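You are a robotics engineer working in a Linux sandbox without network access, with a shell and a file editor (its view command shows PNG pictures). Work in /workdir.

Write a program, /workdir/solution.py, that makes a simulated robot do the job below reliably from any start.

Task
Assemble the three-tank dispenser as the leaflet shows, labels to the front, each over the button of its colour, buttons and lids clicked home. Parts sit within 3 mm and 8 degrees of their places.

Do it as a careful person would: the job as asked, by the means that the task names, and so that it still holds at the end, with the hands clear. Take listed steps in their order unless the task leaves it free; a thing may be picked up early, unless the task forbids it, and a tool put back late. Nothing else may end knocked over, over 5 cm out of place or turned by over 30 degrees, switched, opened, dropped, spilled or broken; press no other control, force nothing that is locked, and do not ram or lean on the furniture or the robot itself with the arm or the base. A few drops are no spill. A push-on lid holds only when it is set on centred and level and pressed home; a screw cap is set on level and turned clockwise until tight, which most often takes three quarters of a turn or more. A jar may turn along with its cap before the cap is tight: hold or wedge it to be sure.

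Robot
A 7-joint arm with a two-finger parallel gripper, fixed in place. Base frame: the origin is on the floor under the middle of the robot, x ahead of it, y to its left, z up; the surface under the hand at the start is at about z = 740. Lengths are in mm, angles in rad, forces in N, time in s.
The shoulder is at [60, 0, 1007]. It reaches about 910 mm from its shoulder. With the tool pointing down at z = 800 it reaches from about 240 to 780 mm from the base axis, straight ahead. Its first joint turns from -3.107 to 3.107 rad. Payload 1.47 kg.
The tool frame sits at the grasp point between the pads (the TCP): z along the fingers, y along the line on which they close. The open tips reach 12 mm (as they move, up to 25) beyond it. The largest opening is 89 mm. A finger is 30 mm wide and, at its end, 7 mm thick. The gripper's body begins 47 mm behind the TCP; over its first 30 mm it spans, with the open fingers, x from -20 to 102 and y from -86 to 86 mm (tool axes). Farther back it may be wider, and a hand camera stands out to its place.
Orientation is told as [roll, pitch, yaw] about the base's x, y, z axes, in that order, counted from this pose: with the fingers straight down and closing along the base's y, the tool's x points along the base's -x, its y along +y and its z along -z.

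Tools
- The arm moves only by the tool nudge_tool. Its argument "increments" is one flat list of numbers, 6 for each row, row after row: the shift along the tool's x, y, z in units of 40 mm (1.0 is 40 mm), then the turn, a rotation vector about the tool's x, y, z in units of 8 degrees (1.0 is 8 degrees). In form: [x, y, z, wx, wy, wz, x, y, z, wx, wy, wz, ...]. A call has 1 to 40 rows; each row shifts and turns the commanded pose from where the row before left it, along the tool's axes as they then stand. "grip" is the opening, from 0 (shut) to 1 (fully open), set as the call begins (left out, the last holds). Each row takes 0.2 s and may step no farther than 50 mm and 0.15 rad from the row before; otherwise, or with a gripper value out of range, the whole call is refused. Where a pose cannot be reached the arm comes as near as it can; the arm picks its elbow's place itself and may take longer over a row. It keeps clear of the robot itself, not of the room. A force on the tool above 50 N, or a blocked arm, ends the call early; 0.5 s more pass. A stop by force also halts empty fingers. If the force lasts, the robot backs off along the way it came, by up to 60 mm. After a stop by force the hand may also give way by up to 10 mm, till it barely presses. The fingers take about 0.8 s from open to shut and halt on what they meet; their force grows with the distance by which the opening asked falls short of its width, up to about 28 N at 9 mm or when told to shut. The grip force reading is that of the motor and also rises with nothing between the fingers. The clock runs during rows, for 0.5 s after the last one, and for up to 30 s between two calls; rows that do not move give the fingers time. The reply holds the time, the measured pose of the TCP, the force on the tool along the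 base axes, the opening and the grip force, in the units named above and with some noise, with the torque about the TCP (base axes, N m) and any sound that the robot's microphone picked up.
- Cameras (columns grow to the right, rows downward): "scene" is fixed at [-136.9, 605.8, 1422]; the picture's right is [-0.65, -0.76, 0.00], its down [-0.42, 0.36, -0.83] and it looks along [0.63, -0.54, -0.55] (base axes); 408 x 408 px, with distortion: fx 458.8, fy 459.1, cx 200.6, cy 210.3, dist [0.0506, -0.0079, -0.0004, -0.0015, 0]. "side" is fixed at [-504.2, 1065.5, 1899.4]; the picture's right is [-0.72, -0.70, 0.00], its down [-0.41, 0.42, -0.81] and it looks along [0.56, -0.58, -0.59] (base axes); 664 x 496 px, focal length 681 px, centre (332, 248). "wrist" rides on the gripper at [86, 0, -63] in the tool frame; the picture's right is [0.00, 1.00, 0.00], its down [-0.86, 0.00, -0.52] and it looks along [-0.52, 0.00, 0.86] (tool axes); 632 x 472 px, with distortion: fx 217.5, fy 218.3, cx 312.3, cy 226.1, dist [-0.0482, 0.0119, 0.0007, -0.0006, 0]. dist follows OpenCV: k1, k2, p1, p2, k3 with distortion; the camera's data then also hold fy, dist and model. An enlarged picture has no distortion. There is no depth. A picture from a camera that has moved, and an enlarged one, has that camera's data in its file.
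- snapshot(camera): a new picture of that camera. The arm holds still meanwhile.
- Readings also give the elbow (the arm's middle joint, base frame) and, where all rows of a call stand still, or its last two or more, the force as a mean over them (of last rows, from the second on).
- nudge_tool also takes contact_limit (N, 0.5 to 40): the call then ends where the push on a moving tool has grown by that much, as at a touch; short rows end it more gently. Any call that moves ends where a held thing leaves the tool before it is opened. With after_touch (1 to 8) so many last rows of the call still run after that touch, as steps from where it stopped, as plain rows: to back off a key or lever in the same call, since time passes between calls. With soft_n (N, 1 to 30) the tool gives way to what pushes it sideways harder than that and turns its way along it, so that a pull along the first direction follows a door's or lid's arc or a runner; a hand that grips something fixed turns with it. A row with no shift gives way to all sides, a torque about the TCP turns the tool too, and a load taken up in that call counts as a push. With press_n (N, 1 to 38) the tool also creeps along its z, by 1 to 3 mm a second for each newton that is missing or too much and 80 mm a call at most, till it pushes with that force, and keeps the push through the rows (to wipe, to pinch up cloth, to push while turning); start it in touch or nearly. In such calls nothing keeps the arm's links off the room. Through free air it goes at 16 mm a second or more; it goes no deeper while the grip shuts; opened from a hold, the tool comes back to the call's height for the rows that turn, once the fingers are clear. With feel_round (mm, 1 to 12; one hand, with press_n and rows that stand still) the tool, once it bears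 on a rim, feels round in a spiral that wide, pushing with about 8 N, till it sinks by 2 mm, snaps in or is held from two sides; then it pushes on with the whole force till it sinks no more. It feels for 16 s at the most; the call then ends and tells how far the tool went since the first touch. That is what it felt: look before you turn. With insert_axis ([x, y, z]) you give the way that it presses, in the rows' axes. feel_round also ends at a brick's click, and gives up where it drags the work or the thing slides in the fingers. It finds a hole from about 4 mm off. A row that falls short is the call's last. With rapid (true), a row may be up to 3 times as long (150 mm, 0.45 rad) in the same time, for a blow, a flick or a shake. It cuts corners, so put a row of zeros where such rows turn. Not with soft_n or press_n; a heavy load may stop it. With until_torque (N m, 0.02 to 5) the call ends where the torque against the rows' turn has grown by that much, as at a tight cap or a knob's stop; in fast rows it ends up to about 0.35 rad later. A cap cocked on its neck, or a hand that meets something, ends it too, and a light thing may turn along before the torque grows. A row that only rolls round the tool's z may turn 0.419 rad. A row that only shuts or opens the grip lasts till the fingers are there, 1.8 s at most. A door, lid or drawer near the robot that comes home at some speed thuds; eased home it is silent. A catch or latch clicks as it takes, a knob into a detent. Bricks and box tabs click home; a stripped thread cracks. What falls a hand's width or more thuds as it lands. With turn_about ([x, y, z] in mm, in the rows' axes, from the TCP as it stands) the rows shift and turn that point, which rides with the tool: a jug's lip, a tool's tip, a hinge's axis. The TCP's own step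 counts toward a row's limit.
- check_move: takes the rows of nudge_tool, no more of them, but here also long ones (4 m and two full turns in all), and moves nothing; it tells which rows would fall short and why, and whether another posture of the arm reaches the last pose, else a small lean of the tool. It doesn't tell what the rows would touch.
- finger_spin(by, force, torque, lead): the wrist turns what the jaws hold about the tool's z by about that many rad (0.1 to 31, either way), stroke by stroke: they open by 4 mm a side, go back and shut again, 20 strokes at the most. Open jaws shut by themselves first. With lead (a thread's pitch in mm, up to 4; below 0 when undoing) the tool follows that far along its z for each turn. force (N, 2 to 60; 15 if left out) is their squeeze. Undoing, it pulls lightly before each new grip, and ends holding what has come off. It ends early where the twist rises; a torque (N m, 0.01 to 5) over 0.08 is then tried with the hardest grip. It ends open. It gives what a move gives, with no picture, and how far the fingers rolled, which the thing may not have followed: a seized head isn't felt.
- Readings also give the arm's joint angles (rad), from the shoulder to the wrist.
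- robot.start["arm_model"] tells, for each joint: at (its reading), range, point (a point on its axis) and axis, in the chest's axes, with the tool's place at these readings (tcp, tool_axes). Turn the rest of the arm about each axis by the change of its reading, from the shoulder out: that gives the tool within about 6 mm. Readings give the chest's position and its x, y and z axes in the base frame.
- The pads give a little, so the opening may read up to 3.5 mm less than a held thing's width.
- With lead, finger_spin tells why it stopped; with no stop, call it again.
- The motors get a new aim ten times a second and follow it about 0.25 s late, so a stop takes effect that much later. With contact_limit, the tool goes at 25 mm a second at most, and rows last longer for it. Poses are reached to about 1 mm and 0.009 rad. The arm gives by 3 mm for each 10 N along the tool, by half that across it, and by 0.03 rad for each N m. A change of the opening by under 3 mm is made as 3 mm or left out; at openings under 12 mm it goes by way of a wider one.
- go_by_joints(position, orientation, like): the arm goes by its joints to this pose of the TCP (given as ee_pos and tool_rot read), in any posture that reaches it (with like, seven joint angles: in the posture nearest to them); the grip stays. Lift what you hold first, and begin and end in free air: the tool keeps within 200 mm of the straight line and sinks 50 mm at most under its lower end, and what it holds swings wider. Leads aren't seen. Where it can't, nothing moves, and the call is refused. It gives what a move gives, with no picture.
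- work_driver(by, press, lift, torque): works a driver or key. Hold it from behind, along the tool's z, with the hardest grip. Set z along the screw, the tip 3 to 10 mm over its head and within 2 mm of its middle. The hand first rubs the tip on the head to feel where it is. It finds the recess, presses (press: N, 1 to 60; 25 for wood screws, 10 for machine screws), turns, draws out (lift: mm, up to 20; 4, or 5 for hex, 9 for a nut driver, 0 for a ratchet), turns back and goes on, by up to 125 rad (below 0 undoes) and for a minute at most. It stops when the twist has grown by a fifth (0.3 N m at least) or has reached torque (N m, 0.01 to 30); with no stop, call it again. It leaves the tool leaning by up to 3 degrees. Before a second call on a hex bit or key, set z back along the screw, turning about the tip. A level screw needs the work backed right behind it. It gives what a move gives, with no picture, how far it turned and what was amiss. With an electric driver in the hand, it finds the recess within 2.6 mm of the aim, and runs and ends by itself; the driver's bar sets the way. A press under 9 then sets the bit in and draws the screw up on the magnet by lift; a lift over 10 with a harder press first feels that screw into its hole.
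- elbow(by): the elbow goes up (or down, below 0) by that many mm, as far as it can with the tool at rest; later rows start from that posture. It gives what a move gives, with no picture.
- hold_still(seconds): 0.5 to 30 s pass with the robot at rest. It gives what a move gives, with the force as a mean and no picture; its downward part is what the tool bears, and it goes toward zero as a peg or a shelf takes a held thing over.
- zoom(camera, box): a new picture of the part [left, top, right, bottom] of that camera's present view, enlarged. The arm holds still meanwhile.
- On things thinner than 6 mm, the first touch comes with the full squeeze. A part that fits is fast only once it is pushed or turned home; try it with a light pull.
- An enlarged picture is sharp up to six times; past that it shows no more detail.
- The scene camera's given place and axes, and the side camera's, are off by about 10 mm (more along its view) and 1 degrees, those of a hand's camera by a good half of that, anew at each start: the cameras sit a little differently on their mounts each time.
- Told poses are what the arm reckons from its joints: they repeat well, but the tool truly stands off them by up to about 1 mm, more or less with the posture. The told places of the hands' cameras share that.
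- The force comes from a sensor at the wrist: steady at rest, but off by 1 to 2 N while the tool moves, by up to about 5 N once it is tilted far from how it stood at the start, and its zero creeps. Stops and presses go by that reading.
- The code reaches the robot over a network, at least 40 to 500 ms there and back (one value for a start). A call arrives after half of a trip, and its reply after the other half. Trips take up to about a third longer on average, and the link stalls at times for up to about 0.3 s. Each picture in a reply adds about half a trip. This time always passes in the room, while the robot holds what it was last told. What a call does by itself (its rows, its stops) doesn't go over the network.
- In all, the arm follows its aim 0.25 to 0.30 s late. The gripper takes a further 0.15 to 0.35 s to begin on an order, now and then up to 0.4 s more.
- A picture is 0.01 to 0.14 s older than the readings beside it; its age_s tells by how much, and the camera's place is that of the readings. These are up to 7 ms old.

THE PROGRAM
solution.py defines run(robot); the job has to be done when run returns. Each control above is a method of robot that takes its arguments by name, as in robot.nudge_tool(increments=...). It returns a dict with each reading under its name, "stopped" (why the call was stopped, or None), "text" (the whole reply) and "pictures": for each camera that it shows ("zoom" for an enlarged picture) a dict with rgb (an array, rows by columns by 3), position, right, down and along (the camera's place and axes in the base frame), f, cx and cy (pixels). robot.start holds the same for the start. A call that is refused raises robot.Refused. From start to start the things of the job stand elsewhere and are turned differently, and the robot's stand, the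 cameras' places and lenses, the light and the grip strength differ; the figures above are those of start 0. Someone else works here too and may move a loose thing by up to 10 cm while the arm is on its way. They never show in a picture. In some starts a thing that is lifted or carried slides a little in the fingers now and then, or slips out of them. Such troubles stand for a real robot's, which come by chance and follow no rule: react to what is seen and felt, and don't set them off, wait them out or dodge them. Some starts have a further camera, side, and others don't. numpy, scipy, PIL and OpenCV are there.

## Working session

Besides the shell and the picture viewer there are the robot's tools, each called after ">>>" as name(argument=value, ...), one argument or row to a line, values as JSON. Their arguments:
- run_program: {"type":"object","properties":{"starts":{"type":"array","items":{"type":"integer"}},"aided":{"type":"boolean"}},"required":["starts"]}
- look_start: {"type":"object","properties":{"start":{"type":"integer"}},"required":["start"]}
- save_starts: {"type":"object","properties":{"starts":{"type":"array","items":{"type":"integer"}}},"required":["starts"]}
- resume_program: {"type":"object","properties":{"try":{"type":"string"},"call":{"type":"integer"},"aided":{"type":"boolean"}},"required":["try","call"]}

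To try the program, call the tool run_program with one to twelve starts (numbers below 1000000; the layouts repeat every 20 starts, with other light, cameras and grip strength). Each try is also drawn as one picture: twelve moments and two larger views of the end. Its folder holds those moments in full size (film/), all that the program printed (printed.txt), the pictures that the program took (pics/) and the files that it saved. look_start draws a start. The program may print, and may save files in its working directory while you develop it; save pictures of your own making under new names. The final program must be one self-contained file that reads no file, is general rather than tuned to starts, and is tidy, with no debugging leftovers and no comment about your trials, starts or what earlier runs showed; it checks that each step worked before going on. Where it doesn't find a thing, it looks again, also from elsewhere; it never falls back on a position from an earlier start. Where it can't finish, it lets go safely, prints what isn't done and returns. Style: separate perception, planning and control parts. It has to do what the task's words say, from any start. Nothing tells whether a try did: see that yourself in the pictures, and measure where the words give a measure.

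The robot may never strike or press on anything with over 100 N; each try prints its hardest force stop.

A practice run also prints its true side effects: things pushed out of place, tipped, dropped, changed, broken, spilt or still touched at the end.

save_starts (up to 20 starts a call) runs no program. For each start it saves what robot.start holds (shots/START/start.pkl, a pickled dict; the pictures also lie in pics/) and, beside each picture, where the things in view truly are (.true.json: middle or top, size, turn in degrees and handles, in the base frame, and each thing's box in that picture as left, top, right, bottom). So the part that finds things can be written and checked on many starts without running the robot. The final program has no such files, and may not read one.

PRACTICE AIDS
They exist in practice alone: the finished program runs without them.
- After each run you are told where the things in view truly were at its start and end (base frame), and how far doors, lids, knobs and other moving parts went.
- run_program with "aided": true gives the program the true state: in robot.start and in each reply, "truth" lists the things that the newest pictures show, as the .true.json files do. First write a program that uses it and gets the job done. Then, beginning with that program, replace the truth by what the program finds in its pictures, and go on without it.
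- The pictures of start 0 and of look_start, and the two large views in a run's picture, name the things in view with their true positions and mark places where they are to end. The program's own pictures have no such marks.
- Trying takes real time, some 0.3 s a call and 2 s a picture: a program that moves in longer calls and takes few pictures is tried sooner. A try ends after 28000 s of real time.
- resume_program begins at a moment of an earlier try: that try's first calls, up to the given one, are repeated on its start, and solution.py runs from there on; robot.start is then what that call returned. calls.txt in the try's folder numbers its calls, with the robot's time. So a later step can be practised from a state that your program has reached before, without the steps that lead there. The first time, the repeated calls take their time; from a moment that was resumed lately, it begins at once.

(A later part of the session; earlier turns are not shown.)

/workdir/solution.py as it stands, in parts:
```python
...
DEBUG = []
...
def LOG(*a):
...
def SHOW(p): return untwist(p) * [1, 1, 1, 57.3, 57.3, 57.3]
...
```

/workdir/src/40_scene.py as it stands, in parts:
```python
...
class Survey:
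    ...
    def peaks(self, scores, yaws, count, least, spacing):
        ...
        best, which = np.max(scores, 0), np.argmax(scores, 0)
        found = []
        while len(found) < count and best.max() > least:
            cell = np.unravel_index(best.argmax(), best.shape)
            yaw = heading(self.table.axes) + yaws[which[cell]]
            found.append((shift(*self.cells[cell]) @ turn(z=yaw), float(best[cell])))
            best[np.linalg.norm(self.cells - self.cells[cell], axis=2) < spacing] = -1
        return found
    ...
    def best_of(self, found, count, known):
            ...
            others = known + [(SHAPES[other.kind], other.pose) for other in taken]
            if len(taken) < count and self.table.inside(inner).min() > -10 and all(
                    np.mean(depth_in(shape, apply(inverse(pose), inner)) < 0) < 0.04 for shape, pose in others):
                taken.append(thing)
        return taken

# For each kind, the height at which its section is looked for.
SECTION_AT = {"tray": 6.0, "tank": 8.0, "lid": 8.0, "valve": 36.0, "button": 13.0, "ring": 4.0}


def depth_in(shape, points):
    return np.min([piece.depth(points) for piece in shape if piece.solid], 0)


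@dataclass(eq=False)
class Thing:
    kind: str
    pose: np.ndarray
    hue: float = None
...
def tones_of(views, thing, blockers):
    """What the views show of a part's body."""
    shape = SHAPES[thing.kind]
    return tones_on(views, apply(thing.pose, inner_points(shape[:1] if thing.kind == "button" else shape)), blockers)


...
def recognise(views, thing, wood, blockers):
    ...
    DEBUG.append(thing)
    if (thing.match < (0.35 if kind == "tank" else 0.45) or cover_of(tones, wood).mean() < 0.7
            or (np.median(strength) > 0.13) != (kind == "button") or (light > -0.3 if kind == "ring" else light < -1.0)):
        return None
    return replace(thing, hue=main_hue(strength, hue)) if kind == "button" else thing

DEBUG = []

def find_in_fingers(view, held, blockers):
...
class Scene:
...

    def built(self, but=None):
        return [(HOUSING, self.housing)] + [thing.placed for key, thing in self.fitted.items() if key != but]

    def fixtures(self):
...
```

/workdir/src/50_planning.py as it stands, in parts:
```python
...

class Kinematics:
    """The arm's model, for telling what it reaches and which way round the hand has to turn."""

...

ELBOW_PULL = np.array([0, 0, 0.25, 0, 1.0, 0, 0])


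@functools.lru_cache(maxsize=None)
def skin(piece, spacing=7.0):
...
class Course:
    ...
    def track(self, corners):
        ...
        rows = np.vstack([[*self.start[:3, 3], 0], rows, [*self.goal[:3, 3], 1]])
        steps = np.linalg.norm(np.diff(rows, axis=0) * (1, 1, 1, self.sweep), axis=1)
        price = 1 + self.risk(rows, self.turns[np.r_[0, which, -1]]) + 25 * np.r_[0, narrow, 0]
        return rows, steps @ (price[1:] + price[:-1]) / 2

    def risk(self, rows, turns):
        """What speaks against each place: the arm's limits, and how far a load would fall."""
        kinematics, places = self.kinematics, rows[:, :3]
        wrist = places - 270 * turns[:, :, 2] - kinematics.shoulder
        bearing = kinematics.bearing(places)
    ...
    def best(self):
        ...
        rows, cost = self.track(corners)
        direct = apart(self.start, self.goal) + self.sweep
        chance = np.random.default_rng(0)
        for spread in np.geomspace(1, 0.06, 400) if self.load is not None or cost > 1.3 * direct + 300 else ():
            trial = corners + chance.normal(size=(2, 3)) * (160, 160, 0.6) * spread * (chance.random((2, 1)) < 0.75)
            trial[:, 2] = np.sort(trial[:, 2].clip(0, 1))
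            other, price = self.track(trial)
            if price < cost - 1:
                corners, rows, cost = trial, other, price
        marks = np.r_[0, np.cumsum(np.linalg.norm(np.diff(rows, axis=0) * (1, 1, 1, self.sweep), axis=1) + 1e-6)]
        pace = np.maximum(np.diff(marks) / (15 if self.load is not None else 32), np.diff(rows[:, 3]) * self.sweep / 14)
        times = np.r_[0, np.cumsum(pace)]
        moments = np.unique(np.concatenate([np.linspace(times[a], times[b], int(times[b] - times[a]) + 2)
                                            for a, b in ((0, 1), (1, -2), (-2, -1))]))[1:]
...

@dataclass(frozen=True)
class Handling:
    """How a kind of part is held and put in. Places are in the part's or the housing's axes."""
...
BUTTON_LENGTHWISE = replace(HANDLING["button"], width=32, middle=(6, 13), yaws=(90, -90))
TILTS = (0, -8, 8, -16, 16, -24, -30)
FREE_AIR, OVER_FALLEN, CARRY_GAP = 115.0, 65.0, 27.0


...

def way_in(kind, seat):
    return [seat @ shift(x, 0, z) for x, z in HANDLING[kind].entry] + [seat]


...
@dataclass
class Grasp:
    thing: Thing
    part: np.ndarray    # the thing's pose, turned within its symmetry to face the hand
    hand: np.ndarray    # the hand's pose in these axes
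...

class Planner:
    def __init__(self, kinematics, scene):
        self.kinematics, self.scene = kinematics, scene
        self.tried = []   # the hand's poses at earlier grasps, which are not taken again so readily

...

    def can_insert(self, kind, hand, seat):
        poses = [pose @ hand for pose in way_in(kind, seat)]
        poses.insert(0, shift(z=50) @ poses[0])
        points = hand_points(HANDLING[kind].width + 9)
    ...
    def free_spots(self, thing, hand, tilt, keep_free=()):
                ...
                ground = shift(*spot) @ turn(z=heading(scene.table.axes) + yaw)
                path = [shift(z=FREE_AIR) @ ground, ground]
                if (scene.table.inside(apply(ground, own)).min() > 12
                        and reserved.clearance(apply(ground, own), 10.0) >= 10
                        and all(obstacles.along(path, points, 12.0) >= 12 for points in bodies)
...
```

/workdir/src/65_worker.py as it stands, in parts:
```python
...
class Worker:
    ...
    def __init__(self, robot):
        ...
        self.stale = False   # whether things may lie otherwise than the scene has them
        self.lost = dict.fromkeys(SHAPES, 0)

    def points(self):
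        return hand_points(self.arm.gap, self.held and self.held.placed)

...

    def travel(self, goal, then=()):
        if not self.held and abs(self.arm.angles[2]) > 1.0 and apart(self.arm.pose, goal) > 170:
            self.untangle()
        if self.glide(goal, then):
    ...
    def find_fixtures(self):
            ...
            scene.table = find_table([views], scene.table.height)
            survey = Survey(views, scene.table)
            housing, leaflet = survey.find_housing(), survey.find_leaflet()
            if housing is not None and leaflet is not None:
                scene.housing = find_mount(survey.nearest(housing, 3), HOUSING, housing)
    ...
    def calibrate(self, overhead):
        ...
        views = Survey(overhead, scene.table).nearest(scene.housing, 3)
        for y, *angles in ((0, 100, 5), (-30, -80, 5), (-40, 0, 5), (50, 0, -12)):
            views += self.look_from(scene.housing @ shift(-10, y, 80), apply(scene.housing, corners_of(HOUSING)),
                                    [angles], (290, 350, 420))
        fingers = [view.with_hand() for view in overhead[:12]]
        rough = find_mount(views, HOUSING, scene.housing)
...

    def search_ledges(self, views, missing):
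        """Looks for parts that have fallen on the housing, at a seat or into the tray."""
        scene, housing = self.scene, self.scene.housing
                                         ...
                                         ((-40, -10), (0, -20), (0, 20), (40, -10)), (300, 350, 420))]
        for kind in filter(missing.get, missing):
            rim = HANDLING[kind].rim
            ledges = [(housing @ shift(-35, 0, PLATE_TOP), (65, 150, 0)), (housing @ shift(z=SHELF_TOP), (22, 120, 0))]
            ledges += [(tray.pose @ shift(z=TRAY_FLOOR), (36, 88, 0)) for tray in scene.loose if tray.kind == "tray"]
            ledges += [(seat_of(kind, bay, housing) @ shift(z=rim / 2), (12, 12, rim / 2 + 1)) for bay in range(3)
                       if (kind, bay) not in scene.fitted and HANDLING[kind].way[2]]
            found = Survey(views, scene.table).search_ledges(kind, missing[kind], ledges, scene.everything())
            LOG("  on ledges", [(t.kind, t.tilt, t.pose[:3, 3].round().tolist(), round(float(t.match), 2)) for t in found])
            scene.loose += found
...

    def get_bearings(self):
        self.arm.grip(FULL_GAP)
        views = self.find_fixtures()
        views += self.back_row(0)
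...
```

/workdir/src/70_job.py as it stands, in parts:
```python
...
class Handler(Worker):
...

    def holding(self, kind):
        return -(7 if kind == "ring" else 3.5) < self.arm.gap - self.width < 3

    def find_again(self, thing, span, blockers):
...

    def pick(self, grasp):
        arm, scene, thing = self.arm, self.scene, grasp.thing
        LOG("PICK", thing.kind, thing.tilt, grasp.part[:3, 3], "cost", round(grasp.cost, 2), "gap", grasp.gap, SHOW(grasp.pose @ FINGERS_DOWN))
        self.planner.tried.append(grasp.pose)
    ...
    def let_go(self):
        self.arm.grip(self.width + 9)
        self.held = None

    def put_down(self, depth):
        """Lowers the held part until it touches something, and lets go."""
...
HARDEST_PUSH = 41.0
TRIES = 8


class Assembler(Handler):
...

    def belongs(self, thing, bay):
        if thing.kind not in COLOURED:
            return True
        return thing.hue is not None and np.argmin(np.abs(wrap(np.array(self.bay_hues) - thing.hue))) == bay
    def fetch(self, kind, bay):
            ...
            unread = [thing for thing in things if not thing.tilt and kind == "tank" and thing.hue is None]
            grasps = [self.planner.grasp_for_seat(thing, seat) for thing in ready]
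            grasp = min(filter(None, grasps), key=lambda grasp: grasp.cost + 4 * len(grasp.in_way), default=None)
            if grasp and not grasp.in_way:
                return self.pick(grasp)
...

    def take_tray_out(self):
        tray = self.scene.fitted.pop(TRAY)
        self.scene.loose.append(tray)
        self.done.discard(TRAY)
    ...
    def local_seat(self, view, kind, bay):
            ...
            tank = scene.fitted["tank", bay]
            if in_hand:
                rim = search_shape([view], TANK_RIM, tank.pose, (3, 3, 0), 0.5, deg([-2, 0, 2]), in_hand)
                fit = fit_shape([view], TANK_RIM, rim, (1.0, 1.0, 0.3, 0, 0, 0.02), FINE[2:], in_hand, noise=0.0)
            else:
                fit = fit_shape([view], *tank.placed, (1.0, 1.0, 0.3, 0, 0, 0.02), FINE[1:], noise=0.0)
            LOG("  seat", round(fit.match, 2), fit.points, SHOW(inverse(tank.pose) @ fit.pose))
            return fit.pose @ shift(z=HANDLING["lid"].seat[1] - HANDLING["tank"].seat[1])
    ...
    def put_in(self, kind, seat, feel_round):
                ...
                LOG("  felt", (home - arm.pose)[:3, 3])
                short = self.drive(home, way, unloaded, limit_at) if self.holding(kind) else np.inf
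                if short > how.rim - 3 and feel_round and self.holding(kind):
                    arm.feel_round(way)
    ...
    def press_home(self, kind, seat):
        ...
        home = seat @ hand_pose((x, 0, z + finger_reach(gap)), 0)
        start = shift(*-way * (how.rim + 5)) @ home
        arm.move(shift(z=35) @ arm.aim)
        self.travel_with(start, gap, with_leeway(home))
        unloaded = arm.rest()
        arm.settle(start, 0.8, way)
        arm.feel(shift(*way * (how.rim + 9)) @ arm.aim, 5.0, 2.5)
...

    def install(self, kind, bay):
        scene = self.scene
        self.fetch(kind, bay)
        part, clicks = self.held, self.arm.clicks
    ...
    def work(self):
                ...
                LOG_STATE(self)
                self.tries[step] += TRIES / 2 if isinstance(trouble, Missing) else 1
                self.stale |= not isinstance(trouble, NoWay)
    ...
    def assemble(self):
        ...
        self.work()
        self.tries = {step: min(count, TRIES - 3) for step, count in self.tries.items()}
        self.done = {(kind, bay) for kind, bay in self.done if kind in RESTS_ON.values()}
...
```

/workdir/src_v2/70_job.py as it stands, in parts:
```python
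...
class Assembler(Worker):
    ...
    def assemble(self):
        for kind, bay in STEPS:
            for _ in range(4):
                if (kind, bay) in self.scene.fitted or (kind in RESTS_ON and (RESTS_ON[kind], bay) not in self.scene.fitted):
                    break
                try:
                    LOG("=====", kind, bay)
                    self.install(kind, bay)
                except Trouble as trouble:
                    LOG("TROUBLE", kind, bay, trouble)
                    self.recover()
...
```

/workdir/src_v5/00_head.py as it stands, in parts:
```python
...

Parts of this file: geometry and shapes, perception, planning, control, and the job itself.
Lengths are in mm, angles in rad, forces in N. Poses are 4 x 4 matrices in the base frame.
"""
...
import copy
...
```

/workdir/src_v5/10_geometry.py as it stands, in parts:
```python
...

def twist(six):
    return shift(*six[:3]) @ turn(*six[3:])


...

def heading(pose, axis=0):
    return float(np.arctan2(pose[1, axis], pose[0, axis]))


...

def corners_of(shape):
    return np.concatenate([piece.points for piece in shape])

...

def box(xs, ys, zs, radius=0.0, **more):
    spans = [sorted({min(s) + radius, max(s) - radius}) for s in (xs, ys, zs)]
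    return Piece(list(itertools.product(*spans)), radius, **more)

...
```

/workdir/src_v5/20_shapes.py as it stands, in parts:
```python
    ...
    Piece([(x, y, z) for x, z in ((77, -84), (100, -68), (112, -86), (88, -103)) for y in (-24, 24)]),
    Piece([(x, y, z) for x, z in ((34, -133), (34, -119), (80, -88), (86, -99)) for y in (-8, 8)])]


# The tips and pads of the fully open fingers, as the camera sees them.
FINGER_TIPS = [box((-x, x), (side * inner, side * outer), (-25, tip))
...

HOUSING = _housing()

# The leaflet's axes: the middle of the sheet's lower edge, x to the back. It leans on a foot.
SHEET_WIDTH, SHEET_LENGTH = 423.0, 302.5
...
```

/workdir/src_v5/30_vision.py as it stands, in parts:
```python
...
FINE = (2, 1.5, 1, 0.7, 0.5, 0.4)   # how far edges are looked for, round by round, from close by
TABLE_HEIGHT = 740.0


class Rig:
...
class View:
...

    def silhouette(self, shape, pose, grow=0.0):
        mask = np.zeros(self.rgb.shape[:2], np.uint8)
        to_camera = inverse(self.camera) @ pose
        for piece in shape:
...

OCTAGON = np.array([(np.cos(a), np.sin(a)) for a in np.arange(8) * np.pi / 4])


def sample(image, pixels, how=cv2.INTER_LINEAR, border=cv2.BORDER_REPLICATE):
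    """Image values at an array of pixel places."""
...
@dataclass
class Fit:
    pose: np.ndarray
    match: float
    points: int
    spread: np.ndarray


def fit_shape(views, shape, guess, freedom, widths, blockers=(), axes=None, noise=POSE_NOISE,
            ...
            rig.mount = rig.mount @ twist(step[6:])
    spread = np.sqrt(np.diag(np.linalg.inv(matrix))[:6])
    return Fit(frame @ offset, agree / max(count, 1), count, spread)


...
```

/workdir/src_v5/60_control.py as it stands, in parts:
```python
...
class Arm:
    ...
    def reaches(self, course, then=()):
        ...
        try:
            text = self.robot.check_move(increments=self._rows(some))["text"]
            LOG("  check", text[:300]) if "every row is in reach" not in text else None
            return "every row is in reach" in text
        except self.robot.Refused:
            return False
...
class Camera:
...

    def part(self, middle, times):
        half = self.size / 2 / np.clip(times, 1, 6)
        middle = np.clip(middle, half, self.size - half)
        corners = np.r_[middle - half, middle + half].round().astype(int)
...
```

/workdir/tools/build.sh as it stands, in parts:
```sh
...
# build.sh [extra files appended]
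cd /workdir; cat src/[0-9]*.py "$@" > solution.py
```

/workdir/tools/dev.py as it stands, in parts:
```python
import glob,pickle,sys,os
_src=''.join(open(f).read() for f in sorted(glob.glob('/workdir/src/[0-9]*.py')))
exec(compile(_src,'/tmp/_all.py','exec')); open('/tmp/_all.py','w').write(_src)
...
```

View /tmp/a.png

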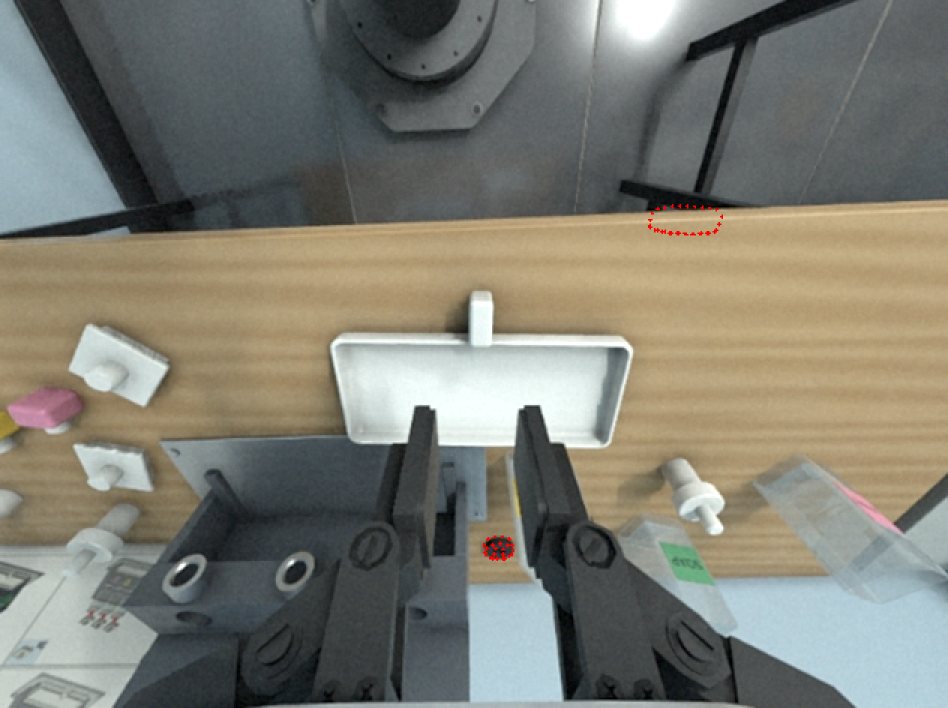

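```bash
cd /workdir && cat > /tmp/t5.py <<'E'
import glob,re,collections
D=collections.defaultdict(list); U=collections.defaultdict(list)
for f in sorted(glob.glob('/workdir/runs/0[12][0-9]_*/log.txt')):
    if int(f.split('/')[3][:3])<18: continue
    for l in open(f):
        if l.startswith('SURVEY'):
            for t in eval(l[7:]):
                if t[1] and not (t[0]=='tank' and t[1]==180): D[t[0],t[1]].append((t[4],f.split('/')[3][1:].replace('_start','/'),t[2],t[3]))
                elif not t[1]: U[t[0]].append((t[4],f.split('/')[3][1:].replace('_start','/'),t[2],t[3]))
for k,v in D.items(): print(k,len(v),sorted(v)[:7])
for k,v in U.items(): print(k,len(v),sorted(v)[:5])
E
python3 /tmp/t5.py | cut -c1-330
```

```text
Traceback (most recent call last):
  File "/tmp/t5.py", line 8, in <module>
    if t[1] and not (t[0]=='tank' and t[1]==180): D[t[0],t[1]].append((t[4],f.split('/')[3][1:].replace('_start','/'),t[2],t[3]))
                                                  ~^^^^^^^^^^^
TypeError: unhashable type: 'list'
```

```bash
cd /workdir && sed -i 's/for t in eval(l\[7:\]):/for t in [t for t in eval(l[7:]) if len(t)==5 and isinstance(t[1],int)]:/' /tmp/t5.py && python3 /tmp/t5.py | cut -c1-330
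```

```text
('ring', 90) 6 [(0.45, '29/20', 292.0, 332.0), (0.45, '29/20', 293.0, 331.0), (0.47, '29/20', 293.0, 194.0), (0.47, '29/26', 688.0, 370.0), (0.48, '29/20', 293.0, 196.0), (0.49, '29/26', 688.0, 371.0)]
('valve', 78) 2 [(0.83, '29/23', 420.0, 179.0), (0.89, '29/23', 363.0, 67.0)]
('button', -90) 4 [(0.66, '29/28', 289.0, -454.0), (0.86, '29/31', 345.0, 57.0), (0.87, '29/39', 265.0, -238.0), (0.94, '29/28', 354.0, -478.0)]
tray 93 [(0.47, '29/20', 430.0, -26.0), (0.48, '29/20', 428.0, -26.0), (0.49, '29/20', 414.0, 76.0), (0.49, '29/20', 414.0, 77.0), (0.49, '29/20', 414.0, 77.0)]
tank 448 [(0.6, '24/12', 579.0, 333.0), (0.64, '24/12', 579.0, 332.0), (0.64, '24/13', 650.0, 288.0), (0.66, '24/13', 650.0, 288.0), (0.67, '22/6', 618.0, 442.0)]
lid 526 [(0.51, '29/20', 410.0, -134.0), (0.52, '29/20', 410.0, -135.0), (0.54, '29/20', 409.0, -133.0), (0.55, '29/20', 410.0, -133.0), (0.56, '29/20', 411.0, -134.0)]
valve 363 [(0.64, '24/13', 504.0, -595.0), (0.65, '24/13', 387.0, -192.0), (0.66, '26/21', 471.0, -489.0), (0.67, '26/30', 364.0, -178.0), (0.68, '26/21', 471.0, -489.0)]
button 275 [(0.5, '29/23', 342.0, -237.0), (0.54, '29/28', 291.0, -387.0), (0.67, '24/13', 379.0, -461.0), (0.67, '24/13', 379.0, -461.0), (0.71, '24/13', 407.0, -393.0)]
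ring 452 [(0.45, '29/26', 326.0, 18.0), (0.47, '29/26', 325.0, 18.0), (0.57, '24/13', 556.0, 324.0), (0.64, '23/10', 423.0, 57.0), (0.65, '25/15', 533.0, 386.0)]
```

```bash
cd /workdir && cat > tools/final.py <<'E'
import glob,re,sys
s=''.join(open(f).read() for f in sorted(glob.glob('/workdir/src/[0-9]*.py')))
out=[l for l in s.split('\n') if not re.match(r'\s*(LOG|LOG_CAL|LOG_STATE)\(|\s*thing\.notes =|\s*DEBUG',l)]
s=re.sub(r'\n{4,}','\n\n\n','\n'.join(out)).rstrip('\n')+'\n'
assert not re.search(r'LOG|SHOW|DEBUG|\.notes',s)
compile(s,'solution.py','exec')
open(sys.argv[1] if len(sys.argv)>1 else '/workdir/solution.py','w').write(s)
E
python3 tools/final.py /tmp/final.py; wc /tmp/final.py; for n in 100 110 120; do awk -v n=$n 'length>n' /tmp/final.py | wc -l; done; python3 -m pyflakes /tmp/final.py 2>&1 | head; python3 -m black --version; python3 -m pycodestyle --version; python3 --version
```

```text
  2399  13896 117316 /tmp/final.py
129
41
5
python3.13: No module named pyflakes
Python 3.13.15
python3.13: No module named black
python3.13: No module named pycodestyle
```

```bash
cd /workdir && for f in src/*.py; do awk -v f=$(basename $f) 'length>110 && !/^ *LOG/ && !/notes/ {print f":"NR": "$0}' $f; done
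```

```text
20_shapes.py:28:                for x, inner, outer, tip in ((15, 46.4, 52.45, 10.9), (14, 44.15, 46.4, 10.0)) for side in (-1, 1)]
40_scene.py:189:             return lambda p: np.abs(depth_in(shape, apply(back, p + height * UP)) - (low + high) / 2) < (high - low) / 2
40_scene.py:204:                 found += [examine(self.nearest(guess.ground, 4, known), guess, self.wood, known, (6, 6, 0), yaws)
40_scene.py:213:         found = [examine(self.nearest(guess.ground, 4, known), guess.at(guess.pose @ shift(z=9) @ turn(z=spin)),
40_scene.py:227:                 found.append(examine(views, lying(kind, ground, tilt), self.wood, known, (*halves + 2, spans[2]),
40_scene.py:238:                     np.mean(depth_in(shape, apply(inverse(pose), inner)) < 0) < 0.04 for shape, pose in others):
40_scene.py:296:     return recognise(views, replace(guess, pose=fit.pose, match=fit.match * min(fit.points / 30, 1)), wood, blockers)
40_scene.py:302:     return tones_on(views, apply(thing.pose, inner_points(shape[:1] if thing.kind == "button" else shape)), blockers)
40_scene.py:321:             or (np.median(strength) > 0.13) != (kind == "button") or (light > -0.3 if kind == "ring" else light < -1.0)):
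40_scene.py:332:     slid = search_shape([view], shape, shift(z=-9) @ before, (13, 13, 0), 1.0, deg(np.arange(-swing, swing + 1, 3)),
40_scene.py:335:     fit, other = (fit_shape([view], shape, guess, freedom, FINE, blockers, pads, 0.0) for guess in (before, slid))
40_scene.py:386:     for view in sorted(views, key=lambda view: -(inverse(middle) @ view.camera)[0, 3] / apart(middle, view.camera) ** 2):
50_planning.py:239:         for spread in np.geomspace(1, 0.06, 400) if self.load is not None or cost > 1.3 * direct + 300 else ():
50_planning.py:240:             trial = corners + chance.normal(size=(2, 3)) * (160, 160, 0.6) * spread * (chance.random((2, 1)) < 0.75)
50_planning.py:245:         marks = np.r_[0, np.cumsum(np.linalg.norm(np.diff(rows, axis=0) * (1, 1, 1, self.sweep), axis=1) + 1e-6)]
50_planning.py:246:         pace = np.maximum(np.diff(marks) / (15 if self.load is not None else 32), np.diff(rows[:, 3]) * self.sweep / 14)
50_planning.py:305:                        entry=((-24, 0), (-17, 0)), rim=12, press=(0, -25, 4), across=(26, 0, 13), clicks=True),
50_planning.py:401:         parts = [thing.ground @ turn(z=spin) @ resting(kind, thing.tilt) for spin in np.arange(0, 6.2, period)]
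50_planning.py:408:         grasps.append(Grasp(thing, thing.pose @ turn(z=yaw - aside), hand_on(kind, aside, tilt), how.width, cost))
50_planning.py:485:         options = [replace(option, cost=option.cost + 0.125 * abs(roll(option.pose) - roll(seat @ option.hand)))
50_planning.py:549:                         and self.kinematics.costs([stop @ pose for stop in path for pose in hands]).max() < 1.6):
60_control.py:88:             if self.loaded or "left the tool" not in stopped:   # else the tips only came off what they pressed
65_worker.py:101:         return self.overhead(table.low[0] + inset, np.linspace(table.low[1] + margin, table.high[1] - margin, 5))
65_worker.py:127:             views += self.look_from(scene.housing @ shift(-10, y, 80), apply(scene.housing, corners_of(HOUSING)),
65_worker.py:137:         scene.housing = fit_shape(views, HOUSING, shift(z=sunk * (abs(sunk) < 3)) @ fit.pose, (5, 5, 0, 0, 0, 0.01),
65_worker.py:144:             if self.visit(viewpoint(target[:3, 3], far, heading(target) + deg(yaw), deg(tilt)) for far in distances):
65_worker.py:154:             ledges = [(housing @ shift(-35, 0, PLATE_TOP), (65, 150, 0)), (housing @ shift(z=SHELF_TOP), (22, 120, 0))]
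65_worker.py:155:             ledges += [(tray.pose @ shift(z=TRAY_FLOOR), (36, 88, 0)) for tray in scene.loose if tray.kind == "tray"]
65_worker.py:156:             ledges += [(seat_of(kind, bay, housing) @ shift(z=rim / 2), (12, 12, rim / 2 + 1)) for bay in range(3)
65_worker.py:168:         closer = self.look_from(tank.ground @ shift(z=40), tank.corners, [(yaw, -12) for yaw in yaws], (240, 300, 380))
70_job.py:16:         """A close look at a part that is about to be gripped. Gives its pose; if it is hidden, the last seen."""
70_job.py:54:         self.stale |= len(gone) > 1 or (thing.kind == "tray" and any(self.lost.values()))   # it may have hidden them
70_job.py:101:             if self.glide(shift(z=CARRY_GAP) @ spot.pose @ inverse(held.pose), with_leeway(spot.pose @ inverse(held.pose))):
70_job.py:119:         self.set_aside(grasp.thing.tilt, [([box((-200, 0), (-115, 115), (0, 150))], self.scene.housing), *keep_free])
70_job.py:140:                     self.put_down(apply(arm.pose, hand_points(arm.gap))[:, 2].min() - self.scene.table.height + 2)
70_job.py:185:             grasp = min(filter(None, grasps), key=lambda grasp: grasp.cost + 4 * len(grasp.in_way), default=None)
70_job.py:228:                 fit = fit_shape([view], TANK_RIM, rim, (1.0, 1.0, 0.3, 0, 0, 0.02), FINE[2:], in_hand, noise=0.0)
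70_job.py:327:         self.drive(home, way, unloaded, lambda short: HARDEST_PUSH if how.clicks else 28.0 if short > 1.5 else 14.0)
70_job.py:341:         guess = search_shape([view], shape, seat @ shift(*-8 * how.way), 11 * np.abs(how.way), 1.0, blockers=others)
70_job.py:342:         fit = fit_shape([view], shape, guess, np.r_[0.6 + 2 * np.abs(how.way), 0.02, 0.02, 0.03], FINE, others, noise=0.0)
70_job.py:378:         return next(((kind, bay) for kind, bay in STEPS if (kind, bay) not in self.done and self.tries[kind, bay] < TRIES
```

```bash
cd /workdir && cat > /tmp/e3.py <<'E'
exec(open('/workdir/tools/sub.py').read())
sub('00_head.py',
('''Parts of this file: geometry and shapes, perception, planning, control, and the job itself.
Lengths''','''The wrist camera surveys the table, and the known shapes of the housing, the leaflet and the parts
are fitted to the edges in its pictures. Each part is then gripped, measured in the fingers, guided
in by touch and looked at in its seat. A step that goes wrong is tried again after a new survey.

Parts of this file: geometry and shapes, perception, planning, control, and the job itself.
Lengths'''))
sub('10_geometry.py',
('''def twist(six):
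''','''def twist(six):
    """The pose with this shift and this rotation vector."""
'''),
('''def heading(pose, axis=0):
    return float(np.arctan2(pose[1, axis], pose[0, axis]))
''','''def heading(pose):
    return float(np.arctan2(pose[1, 0], pose[0, 0]))
'''),
('''def box(xs, ys, zs, radius=0.0, **more):
''','''def box(xs, ys, zs, radius=0.0, **more):
    """A block between pairs of bounds, with its edges rounded by a radius."""
'''))
sub('20_shapes.py',
('''              for x, inner, outer, tip in ((15, 46.4, 52.45, 10.9), (14, 44.15, 46.4, 10.0)) for side in (-1, 1)]
''','''              for x, inner, outer, tip in ((15, 46.4, 52.45, 10.9), (14, 44.15, 46.4, 10.0))
               for side in (-1, 1)]
'''),
('''for y in (-8, 8)])]


# The tips''','''for y in (-8, 8)])]

# The tips'''))
sub('30_vision.py',
('''OCTAGON = np.array([(np.cos(a), np.sin(a)) for a in np.arange(8) * np.pi / 4])


''',''),
('''TABLE_HEIGHT = 740.0
''','''TABLE_HEIGHT = 740.0
OCTAGON = np.array([(np.cos(a), np.sin(a)) for a in np.arange(8) * np.pi / 4])
'''),
('''class Fit:
''','''class Fit:
    """A fitted pose, the share of its outline that lies on edges, and the points on that outline."""
'''),
('''    points: int
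    spread: np.ndarray
''','''    points: int
'''),
('''    spread = np.sqrt(np.diag(np.linalg.inv(matrix))[:6])
    return Fit(frame @ offset, agree / max(count, 1), count, spread)
''','''    return Fit(frame @ offset, agree / max(count, 1), count)
'''),
('''    def silhouette(self, shape, pose, grow=0.0):
''','''    def silhouette(self, shape, pose, grow=0.0):
        """Marks the pixels that a placed shape covers."""
'''))
sub('40_scene.py',
('''# For each kind, the height at which its section is looked for.
SECTION_AT = {"tray": 6.0, "tank": 8.0, "lid": 8.0, "valve": 36.0, "button": 13.0, "ring": 4.0}


''',''),
('''@dataclass
class Table:''','''# For each kind, the larger ones first, the height at which its section is looked for.
SECTION_AT = {"tray": 6.0, "tank": 8.0, "lid": 8.0, "valve": 36.0, "button": 13.0, "ring": 4.0}


@dataclass
class Table:'''),
('''            return lambda p: np.abs(depth_in(shape, apply(back, p + height * UP)) - (low + high) / 2) < (high - low) / 2
''','''            middle, half = (low + high) / 2, (high - low) / 2
            return lambda p: np.abs(depth_in(shape, apply(back, p + height * UP)) - middle) < half
'''),
('''                found += [examine(self.nearest(guess.ground, 4, known), guess, self.wood, known, (6, 6, 0), yaws)
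                          for guess in self.guesses(kind, tilt, known)]
''','''                for guess in self.guesses(kind, tilt, known):
                    views = self.nearest(guess.ground, 4, known)
                    found.append(examine(views, guess, self.wood, known, (6, 6, 0), yaws))
'''),
('''        found = [examine(self.nearest(guess.ground, 4, known), guess.at(guess.pose @ shift(z=9) @ turn(z=spin)),
                         self.wood, known, (12, 12, 9), turns("tray", 6), on_ledge=True)
                 for guess in self.guesses("tray", 0, known)[:4] for spin in (0, np.pi)]
''','''        found = []
        for guess, spin in itertools.product(self.guesses("tray", 0, known)[:4], (0, np.pi)):
            views, raised = self.nearest(guess.ground, 4, known), guess.pose @ shift(z=9) @ turn(z=spin)
            found.append(examine(views, guess.at(raised), self.wood, known, (12, 12, 9), turns("tray", 6),
                                 on_ledge=True))
'''),
('''                found.append(examine(views, lying(kind, ground, tilt), self.wood, known, (*halves + 2, spans[2]),
                                     turns(kind, RESTS[kind][tilt] / 2, 1.7), on_ledge=True))
''','''                yaws = turns(kind, RESTS[kind][tilt] / 2, 1.7)
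                found.append(examine(views, lying(kind, ground, tilt), self.wood, known,
                                     (*halves + 2, spans[2]), yaws, on_ledge=True))
'''),
('''            if len(taken) < count and self.table.inside(inner).min() > -10 and all(
                    np.mean(depth_in(shape, apply(inverse(pose), inner)) < 0) < 0.04 for shape, pose in others):
''','''            overlap = max(np.mean(depth_in(shape, apply(inverse(pose), inner)) < 0) for shape, pose in others)
            if len(taken) < count and self.table.inside(inner).min() > -10 and overlap < 0.04:
'''),
('''def depth_in(shape, points):
    return np.min([piece.depth(points) for piece in shape if piece.solid], 0)


''',''),
('''class Thing:
''','''class Thing:
    """A part: its pose, its colour if that matters, the tilt at which it rests and how well it was seen."""
'''),
('''    return recognise(views, replace(guess, pose=fit.pose, match=fit.match * min(fit.points / 30, 1)), wood, blockers)
''','''    fitted = replace(guess, pose=fit.pose, match=fit.match * min(fit.points / 30, 1))
    return recognise(views, fitted, wood, blockers)
'''),
('''    shape = SHAPES[thing.kind]
    return tones_on(views, apply(thing.pose, inner_points(shape[:1] if thing.kind == "button" else shape)), blockers)
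''','''    body = SHAPES[thing.kind][:1] if thing.kind == "button" else SHAPES[thing.kind]
    return tones_on(views, apply(thing.pose, inner_points(body)), blockers)
'''),
('''    if (thing.match < (0.35 if kind == "tank" else 0.45) or cover_of(tones, wood).mean() < 0.7
            or (np.median(strength) > 0.13) != (kind == "button") or (light > -0.3 if kind == "ring" else light < -1.0)):
        return None
    return replace(thing, hue=main_hue(strength, hue)) if kind == "button" else thing

DEBUG = []
''','''    edges_fit = thing.match >= (0.35 if kind == "tank" else 0.55 if thing.tilt else 0.45)
    colour_fits = (np.median(strength) > 0.13) == (kind == "button")
    shade_fits = light <= -0.3 if kind == "ring" else light >= -1.0
    if not (edges_fit and colour_fits and shade_fits) or cover_of(tones, wood).mean() < 0.7:
        return None
    return replace(thing, hue=main_hue(strength, hue)) if kind == "button" else thing


DEBUG = []
'''),
('''    slid = search_shape([view], shape, shift(z=-9) @ before, (13, 13, 0), 1.0, deg(np.arange(-swing, swing + 1, 3)),
                        blockers, shift(z=-9) @ pads @ turn(x=np.pi / 2))
''','''    tips = deg(np.arange(-swing, swing + 1, 3))
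    slid = search_shape([view], shape, shift(z=-9) @ before, (13, 13, 0), 1.0, tips, blockers,
                        shift(z=-9) @ pads @ turn(x=np.pi / 2))
'''),
('''    fit, other = (fit_shape([view], shape, guess, freedom, FINE, blockers, pads, 0.0) for guess in (before, slid))
''','''    fit, other = (fit_shape([view], shape, guess, freedom, FINE, blockers, pads, noise=0.0)
                  for guess in (before, slid))
'''),
('''    for view in sorted(views, key=lambda view: -(inverse(middle) @ view.camera)[0, 3] / apart(middle, view.camera) ** 2):
''','''
    def sharpness(view):
        return -(inverse(middle) @ view.camera)[0, 3] / apart(middle, view.camera) ** 2
    for view in sorted(views, key=sharpness):
'''),
('''    def built(self, but=None):
''','''    def built(self, but=None):
        """The housing and the parts in it, as placed shapes."""
'''))
sub('10_geometry.py',
('''def corners_of(shape):
''','''def depth_in(shape, points):
    """About the distance of points from a shape, which is a list of pieces; negative inside."""
    return np.min([piece.depth(points) for piece in shape if piece.solid], 0)


def corners_of(shape):
'''))
sub('50_planning.py',
('''ELBOW_PULL = np.array([0, 0, 0.25, 0, 1.0, 0, 0])


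''',''),
('''class Kinematics:
''','''ELBOW_PULL = np.array([0, 0, 0.25, 0, 1.0, 0, 0])   # how hard each joint is drawn toward its middle
FREE_AIR = 115.0     # the height over the table at which the hand clears all loose parts
OVER_FALLEN = 65.0   # the height at which a load clears parts that have fallen
CARRY_GAP = 27.0     # how far a load keeps above known things
TILTS = (0, -8, 8, -16, 16, -24, -30)   # the hand's tilts that are tried for a grasp, in degrees


class Kinematics:
'''),
('''TILTS = (0, -8, 8, -16, 16, -24, -30)
FREE_AIR, OVER_FALLEN, CARRY_GAP = 115.0, 65.0, 27.0
''',''),
('''        steps = np.linalg.norm(np.diff(rows, axis=0) * (1, 1, 1, self.sweep), axis=1)
        price = 1 + self.risk(rows, self.turns[np.r_[0, which, -1]]) + 25 * np.r_[0, narrow, 0]
        return rows, steps @ (price[1:] + price[:-1]) / 2
''','''        price = 1 + self.risk(rows, self.turns[np.r_[0, which, -1]]) + 25 * np.r_[0, narrow, 0]
        return rows, self.lengths(rows) @ (price[1:] + price[:-1]) / 2

    def lengths(self, rows):
        """About how far the hand moves from row to row."""
        return np.linalg.norm(np.diff(rows, axis=0) * (1, 1, 1, self.sweep), axis=1)
'''),
('''        direct = apart(self.start, self.goal) + self.sweep
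        chance = np.random.default_rng(0)
        for spread in np.geomspace(1, 0.06, 400) if self.load is not None or cost > 1.3 * direct + 300 else ():
            trial = corners + chance.normal(size=(2, 3)) * (160, 160, 0.6) * spread * (chance.random((2, 1)) < 0.75)
            trial[:, 2] = np.sort(trial[:, 2].clip(0, 1))
            other, price = self.track(trial)
            if price < cost - 1:
                corners, rows, cost = trial, other, price
        marks = np.r_[0, np.cumsum(np.linalg.norm(np.diff(rows, axis=0) * (1, 1, 1, self.sweep), axis=1) + 1e-6)]
        pace = np.maximum(np.diff(marks) / (15 if self.load is not None else 32), np.diff(rows[:, 3]) * self.sweep / 14)
        times = np.r_[0, np.cumsum(pace)]
''','''        if self.load is None and cost <= 1.3 * (apart(self.start, self.goal) + self.sweep) + 300:
            return self.paced(rows)
        chance = np.random.default_rng(0)
        for spread in np.geomspace(1, 0.06, 400):
            change = chance.normal(size=(2, 3)) * (160, 160, 0.6) * spread
            moved = corners + change * (chance.random((2, 1)) < 0.75)
            moved[:, 2] = np.sort(moved[:, 2].clip(0, 1))
            other, price = self.track(moved)
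            if price < cost - 1:
                corners, rows, cost = moved, other, price
        return self.paced(rows)

    def paced(self, rows):
        """Poses along a way, one for each step of the arm; a load is carried more slowly."""
        pace = np.maximum((self.lengths(rows) + 1e-6) / (32 if self.load is None else 15),
                          np.diff(rows[:, 3]) * self.sweep / 14)
        times = np.r_[0, np.cumsum(pace)]
'''),
('''                       entry=((-24, 0), (-17, 0)), rim=12, press=(0, -25, 4), across=(26, 0, 13), clicks=True),
''','''                       entry=((-24, 0), (-17, 0)), rim=12, press=(0, -25, 4), across=(26, 0, 13),
                       clicks=True),
'''),
('''        parts = [thing.ground @ turn(z=spin) @ resting(kind, thing.tilt) for spin in np.arange(0, 6.2, period)]
''','''        rest = resting(kind, thing.tilt)
        parts = [thing.ground @ turn(z=spin) @ rest for spin in np.arange(0, 6.2, period)]
'''),
('''        grasps.append(Grasp(thing, thing.pose @ turn(z=yaw - aside), hand_on(kind, aside, tilt), how.width, cost))
''','''        part = thing.pose @ turn(z=yaw - aside)
        grasps.append(Grasp(thing, part, hand_on(kind, aside, tilt), how.width, cost))
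'''),
('''        options = [replace(option, cost=option.cost + 0.125 * abs(roll(option.pose) - roll(seat @ option.hand)))
                   for option in grasps_on(thing) if kind == "tank" or option.hand[1, 1] > 0]
''','''        options = [option for option in grasps_on(thing) if kind == "tank" or option.hand[1, 1] > 0]
        for option in options:
            option.cost += 0.125 * abs(roll(option.pose) - roll(seat @ option.hand))
'''),
('''                path = [shift(z=FREE_AIR) @ ground, ground]
''','''                path = [shift(z=FREE_AIR) @ ground, ground]
                stops = [stop @ pose for stop in path for pose in hands]
'''),
('''self.kinematics.costs([stop @ pose for stop in path for pose in hands]).max() < 1.6):''','''self.kinematics.costs(stops).max() < 1.6):'''),
('''class Grasp:
''','''class Grasp:
    """A way to take a thing: the opening for it, and the loose things that have to go first."""
'''),
('''class Planner:
''','''class Planner:
    """Chooses grasps, places for setting things down, and courses."""

'''),
('''def way_in(kind, seat):
''','''def way_in(kind, seat):
    """A part's poses on its way in: hovering, just before the seat, and home."""
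'''),
('''    def can_insert(self, kind, hand, seat):
''','''    def can_insert(self, kind, hand, seat):
        """Tells whether a hand that holds a part like this has reach and room to put it in."""
'''))
sub('60_control.py',
('''            if self.loaded or "left the tool" not in stopped:   # else the tips only came off what they pressed
                break
''','''            tips_came_off = "left the tool" in stopped and not self.loaded   # off what they had pressed
            if not tips_came_off:
                break
'''),
('''            text = self.robot.check_move(increments=self._rows(some))["text"]
            LOG("  check", text[:300]) if "every row is in reach" not in text else None
            return "every row is in reach" in text
''','''            return "every row is in reach" in self.robot.check_move(increments=self._rows(some))["text"]
'''),
('''    def part(self, middle, times):
''','''    def part(self, middle, times):
        """A picture that is enlarged so many times about a pixel."""
'''))
sub('65_worker.py',
('''        self.lost = dict.fromkeys(SHAPES, 0)

    def points(self):
''','''        self.lost = dict.fromkeys(SHAPES, 0)   # how many of each kind the last survey missed

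    def points(self):
        """Points on the hand and on what it holds."""
'''),
('''        self.held = None
        self.bay_hues = None
''','''        self.held = None   # the thing in the fingers, with its pose in the tool's axes
        self.bay_hues = None
'''),
('''    def travel(self, goal, then=()):
''','''    def travel(self, goal, then=()):
        """Goes to a pose; an empty hand does so by way of the plain posture if that helps."""
'''),
('''        return self.overhead(table.low[0] + inset, np.linspace(table.low[1] + margin, table.high[1] - margin, 5))
''','''        ys = np.linspace(table.low[1] + margin, table.high[1] - margin, 5)
        return self.overhead(table.low[0] + inset, ys)
'''),
('''        for y, *angles in ((0, 100, 5), (-30, -80, 5), (-40, 0, 5), (50, 0, -12)):
            views += self.look_from(scene.housing @ shift(-10, y, 80), apply(scene.housing, corners_of(HOUSING)),
                                    [angles], (290, 350, 420))
''','''        corners = apply(scene.housing, corners_of(HOUSING))
        for y, *angles in ((0, 100, 5), (-30, -80, 5), (-40, 0, 5), (50, 0, -12)):
            views += self.look_from(scene.housing @ shift(-10, y, 80), corners, [angles], (290, 350, 420))
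'''),
('''        scene.housing = fit_shape(views, HOUSING, shift(z=sunk * (abs(sunk) < 3)) @ fit.pose, (5, 5, 0, 0, 0, 0.01),
                                  (1.5, 1, 1, 0.7, 0.7, 0.5), finger_views=fingers).pose
''','''        level = shift(z=sunk * (abs(sunk) < 3)) @ fit.pose
        scene.housing = fit_shape(views, HOUSING, level, (5, 5, 0, 0, 0, 0.01), (1.5, 1, 1, 0.7, 0.7, 0.5),
                                  finger_views=fingers).pose
'''),
('''            if self.visit(viewpoint(target[:3, 3], far, heading(target) + deg(yaw), deg(tilt)) for far in distances):
''','''            if self.visit(viewpoint(target[:3, 3], far, heading(target) + deg(yaw), deg(tilt))
                          for far in distances):
'''),
('''            rim = HANDLING[kind].rim
            ledges = [(housing @ shift(-35, 0, PLATE_TOP), (65, 150, 0)), (housing @ shift(z=SHELF_TOP), (22, 120, 0))]
            ledges += [(tray.pose @ shift(z=TRAY_FLOOR), (36, 88, 0)) for tray in scene.loose if tray.kind == "tray"]
            ledges += [(seat_of(kind, bay, housing) @ shift(z=rim / 2), (12, 12, rim / 2 + 1)) for bay in range(3)
                       if (kind, bay) not in scene.fitted and HANDLING[kind].way[2]]
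            found = Survey(views, scene.table).search_ledges(kind, missing[kind], ledges, scene.everything())
''','''            found = survey.search_ledges(kind, missing[kind], self.ledges_for(kind), scene.everything())
'''),
('''        for kind in filter(missing.get, missing):
''','''        survey = Survey(views, scene.table)
        for kind in filter(missing.get, missing):
'''),
('''    def search_ledges(self, views, missing):
''','''    def ledges_for(self, kind):
        """The places above the table where a part can come to rest, each as its axes and half sizes."""
        scene, how = self.scene, HANDLING[kind]
        ledges = [(scene.housing @ shift(-35, 0, PLATE_TOP), (65, 150, 0)),
                  (scene.housing @ shift(z=SHELF_TOP), (22, 120, 0))]
        ledges += [(thing.pose @ shift(z=TRAY_FLOOR), (36, 88, 0))
                   for thing in scene.loose if thing.kind == "tray"]
        ledges += [(seat_of(kind, bay, scene.housing) @ shift(z=how.rim / 2), (12, 12, how.rim / 2 + 1))
                   for bay in range(len(BAY_Y)) if (kind, bay) not in scene.fitted and how.way[2]]
        return ledges

    def search_ledges(self, views, missing):
'''),
('''        closer = self.look_from(tank.ground @ shift(z=40), tank.corners, [(yaw, -12) for yaw in yaws], (240, 300, 380))
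''','''        angles = [(yaw, -12) for yaw in yaws]
        closer = self.look_from(tank.ground @ shift(z=40), tank.corners, angles, (240, 300, 380))
'''),
('''    def get_bearings(self):
''','''    def get_bearings(self):
        """Finds out all that has to be known before the first part is touched."""
'''))
sub('70_job.py',
('''        """A close look at a part that is about to be gripped. Gives its pose; if it is hidden, the last seen."""
''','''        """A close look at a part that is about to be gripped. Gives its pose; if hidden, as last seen."""
'''),
('''    def holding(self, kind):
''','''    def holding(self, kind):
        """Tells whether the opening fits the part's width; a rubber ring gives more."""
'''),
('''    def pick(self, grasp):
''','''    def pick(self, grasp):
        """Grips a part, after checking that nothing near it has been moved, and measures how it is held."""
'''),
('''        self.stale |= len(gone) > 1 or (thing.kind == "tray" and any(self.lost.values()))   # it may have hidden them
''','''        may_hide_parts = thing.kind == "tray" and any(self.lost.values())
        self.stale |= len(gone) > 1 or may_hide_parts
'''),
('''            if self.glide(shift(z=CARRY_GAP) @ spot.pose @ inverse(held.pose), with_leeway(spot.pose @ inverse(held.pose))):
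''','''            down = spot.pose @ inverse(held.pose)
            if self.glide(shift(z=CARRY_GAP) @ down, with_leeway(down)):
'''),
('''        self.set_aside(grasp.thing.tilt, [([box((-200, 0), (-115, 115), (0, 150))], self.scene.housing), *keep_free])
''','''        self.set_aside(grasp.thing.tilt, [(WORKING_ROOM, self.scene.housing), *keep_free])
'''),
('''                    self.put_down(apply(arm.pose, hand_points(arm.gap))[:, 2].min() - self.scene.table.height + 2)
''','''                    lowest = apply(arm.pose, hand_points(arm.gap))[:, 2].min()
                    self.put_down(lowest - self.scene.table.height + 2)
'''),
('''            grasps = [self.planner.grasp_for_seat(thing, seat) for thing in ready]
            grasp = min(filter(None, grasps), key=lambda grasp: grasp.cost + 4 * len(grasp.in_way), default=None)
''','''            grasps = filter(None, [self.planner.grasp_for_seat(thing, seat) for thing in ready])
            grasp = min(grasps, key=lambda grasp: grasp.cost + 4 * len(grasp.in_way), default=None)
'''),
('''            if in_hand:
                rim = search_shape([view], TANK_RIM, tank.pose, (3, 3, 0), 0.5, deg([-2, 0, 2]), in_hand)
                fit = fit_shape([view], TANK_RIM, rim, (1.0, 1.0, 0.3, 0, 0, 0.02), FINE[2:], in_hand, noise=0.0)
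            else:
                fit = fit_shape([view], *tank.placed, (1.0, 1.0, 0.3, 0, 0, 0.02), FINE[1:], noise=0.0)
''','''            freedom = (1.0, 1.0, 0.3, 0, 0, 0.02)
            if in_hand:
                rim = search_shape([view], TANK_RIM, tank.pose, (3, 3, 0), 0.5, deg([-2, 0, 2]), in_hand)
                fit = fit_shape([view], TANK_RIM, rim, freedom, FINE[2:], in_hand, noise=0.0)
            else:
                fit = fit_shape([view], *tank.placed, freedom, FINE[1:], noise=0.0)
'''),
('''        start = shift(*-way * (how.rim + 5)) @ home
''','''        start = shift(*-way * (how.rim + 5)) @ home

        def limit_at(short):
            return HARDEST_PUSH if how.clicks else 28.0 if short > 1.5 else 14.0
'''),
('''        self.drive(home, way, unloaded, lambda short: HARDEST_PUSH if how.clicks else 28.0 if short > 1.5 else 14.0)
''','''        self.drive(home, way, unloaded, limit_at)
'''),
('''        guess = search_shape([view], shape, seat @ shift(*-8 * how.way), 11 * np.abs(how.way), 1.0, blockers=others)
        fit = fit_shape([view], shape, guess, np.r_[0.6 + 2 * np.abs(how.way), 0.02, 0.02, 0.03], FINE, others, noise=0.0)
''','''        along = np.abs(how.way)
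        guess = search_shape([view], shape, seat @ shift(*-8 * how.way), 11 * along, 1.0, blockers=others)
        freedom = np.r_[0.6 + 2 * along, 0.02, 0.02, 0.03]
        fit = fit_shape([view], shape, guess, freedom, FINE, others, noise=0.0)
'''),
('''        return next(((kind, bay) for kind, bay in STEPS if (kind, bay) not in self.done and self.tries[kind, bay] < TRIES
                     and (kind not in RESTS_ON or (RESTS_ON[kind], bay) in self.done)), None)

    def work(self):
''','''        for kind, bay in STEPS:
            ready = kind not in RESTS_ON or (RESTS_ON[kind], bay) in self.done
            if ready and (kind, bay) not in self.done and self.tries[kind, bay] < ATTEMPTS:
                return kind, bay
        return None

    def work(self):
        """Goes through the steps. After a mishap it frees the hand and takes the step up again."""
'''),
('''TRIES = 8
''','''ATTEMPTS = 8   # for each step
'''),
('TRIES / 2','ATTEMPTS / 2'),('TRIES - 3','ATTEMPTS - 3'),
('''    def belongs(self, thing, bay):
''','''    def belongs(self, thing, bay):
        """Tells whether a part may go in this bay: buttons and labels must have the leaflet's colour."""
'''),
('''    def take_tray_out(self):
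''','''    def take_tray_out(self):
        """Sets the fitted tray aside, so that what lies in it can be seen and reached."""
'''),
('''    def install(self, kind, bay):
''','''    def install(self, kind, bay):
        """Fetches a part and puts it in. One that should click and did not is pressed home."""
'''))
sub('20_shapes.py',
('''HOUSING = _housing()
''','''HOUSING = _housing()
WORKING_ROOM = [box((-200, 0), (-115, 115), (0, 150))]   # before the housing; nothing is set down there
'''))
E
python3 /tmp/e3.py && sed -i 's/self\.tries/self.failures/g' src/70_job.py && python3 tools/final.py /tmp/final.py && awk 'length>110 {print FILENAME":"NR": "$0}' /tmp/final.py; grep -n "heading([^()]*,[^()]*)" src/*.py; grep -n "spread" src/*.py tools/devlog.py | cut -c1-150
```

```text
src/50_planning.py:92:    """Points spread over a solid piece's surface."""
src/50_planning.py:247:        for spread in np.geomspace(1, 0.06, 400):
src/50_planning.py:248:            change = chance.normal(size=(2, 3)) * (160, 160, 0.6) * spread
```

```bash
cd /workdir && cat > /tmp/u.py <<'E'
import ast,re,collections
s=open('/tmp/final.py').read(); t=ast.parse(s)
words=collections.Counter(re.findall(r'\w+',s))
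for n in ast.walk(t):
    if isinstance(n,(ast.FunctionDef,ast.ClassDef)) and words[n.name]==1 and not n.name.startswith('__'): print('unused def',n.name)
    if isinstance(n,ast.FunctionDef):
        st={x.id for x in ast.walk(n) if isinstance(x,ast.Name) and isinstance(x.ctx,ast.Store)}|{a.arg for a in n.args.args}
        ld={x.id for x in ast.walk(n) if isinstance(x,ast.Name) and isinstance(x.ctx,ast.Load)}
        if st-ld-{'_','self'}: print('unused local',n.name,st-ld-{'_','self'})
for n in t.body:
    if isinstance(n,ast.Assign):
        for x in ast.walk(n.targets[0]):
            if isinstance(x,ast.Name) and words[x.id]==1: print('unused const',x.id)
import builtins
defined={x.id for x in ast.walk(t) if isinstance(x,ast.Name) and isinstance(x.ctx,ast.Store)}|{x.name for x in ast.walk(t) if isinstance(x,(ast.FunctionDef,ast.ClassDef,ast.ExceptHandler))}|{x.arg for x in ast.walk(t) if isinstance(x,ast.arg)}|{x.asname or x.name for x in ast.walk(t) if isinstance(x,ast.alias)}|set(dir(builtins))
print('undefined',{x.id for x in ast.walk(t) if isinstance(x,ast.Name)}-defined)
attrs={x.attr for x in ast.walk(t) if isinstance(x,ast.Attribute) and isinstance(x.ctx,ast.Store)}-{x.attr for x in ast.walk(t) if isinstance(x,ast.Attribute) and isinstance(x.ctx,ast.Load)}
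print('unused attrs',attrs)
E
python3 /tmp/u.py; python3 -c "exec(open('/tmp/final.py').read()); print('ok')"; grep -n -i -E "start [0-9]|trial|layout|run [0-9]|earlier|practice|truth" /tmp/final.py; grep -n -B3 -A3 "def find_in_fingers" /tmp/final.py; grep -n -A8 "def run" /tmp/final.py
```

```text
unused def run
unused local fixtures {'front'}
undefined set()
unused attrs set()
ok
1494:        self.tried = []   # the hand's poses at earlier grasps, which are not taken again so readily
929-    return replace(thing, hue=main_hue(strength, hue)) if kind == "button" else thing
930-
931-
932:def find_in_fingers(view, held, blockers):
933-    """The pose of a held part, which may have slid and, if it hangs to one side, tipped; or None."""
934-    shape, before, pads = SHAPES[held.kind], view.tool @ held.pose, view.tool @ shift(z=15)
935-    lever = np.linalg.norm((apply(before, middle_of(shape)) - pads[:3, 3])[:2])
2463:def run(robot):
2464-    job = Assembler(robot)
2465-    try:
2466-        job.get_bearings()
2467-        job.assemble()
2468-    except MISHAPS as trouble:
2469-        print("Stopped:", trouble)
2470-    finally:
2471-        job.recover()
```

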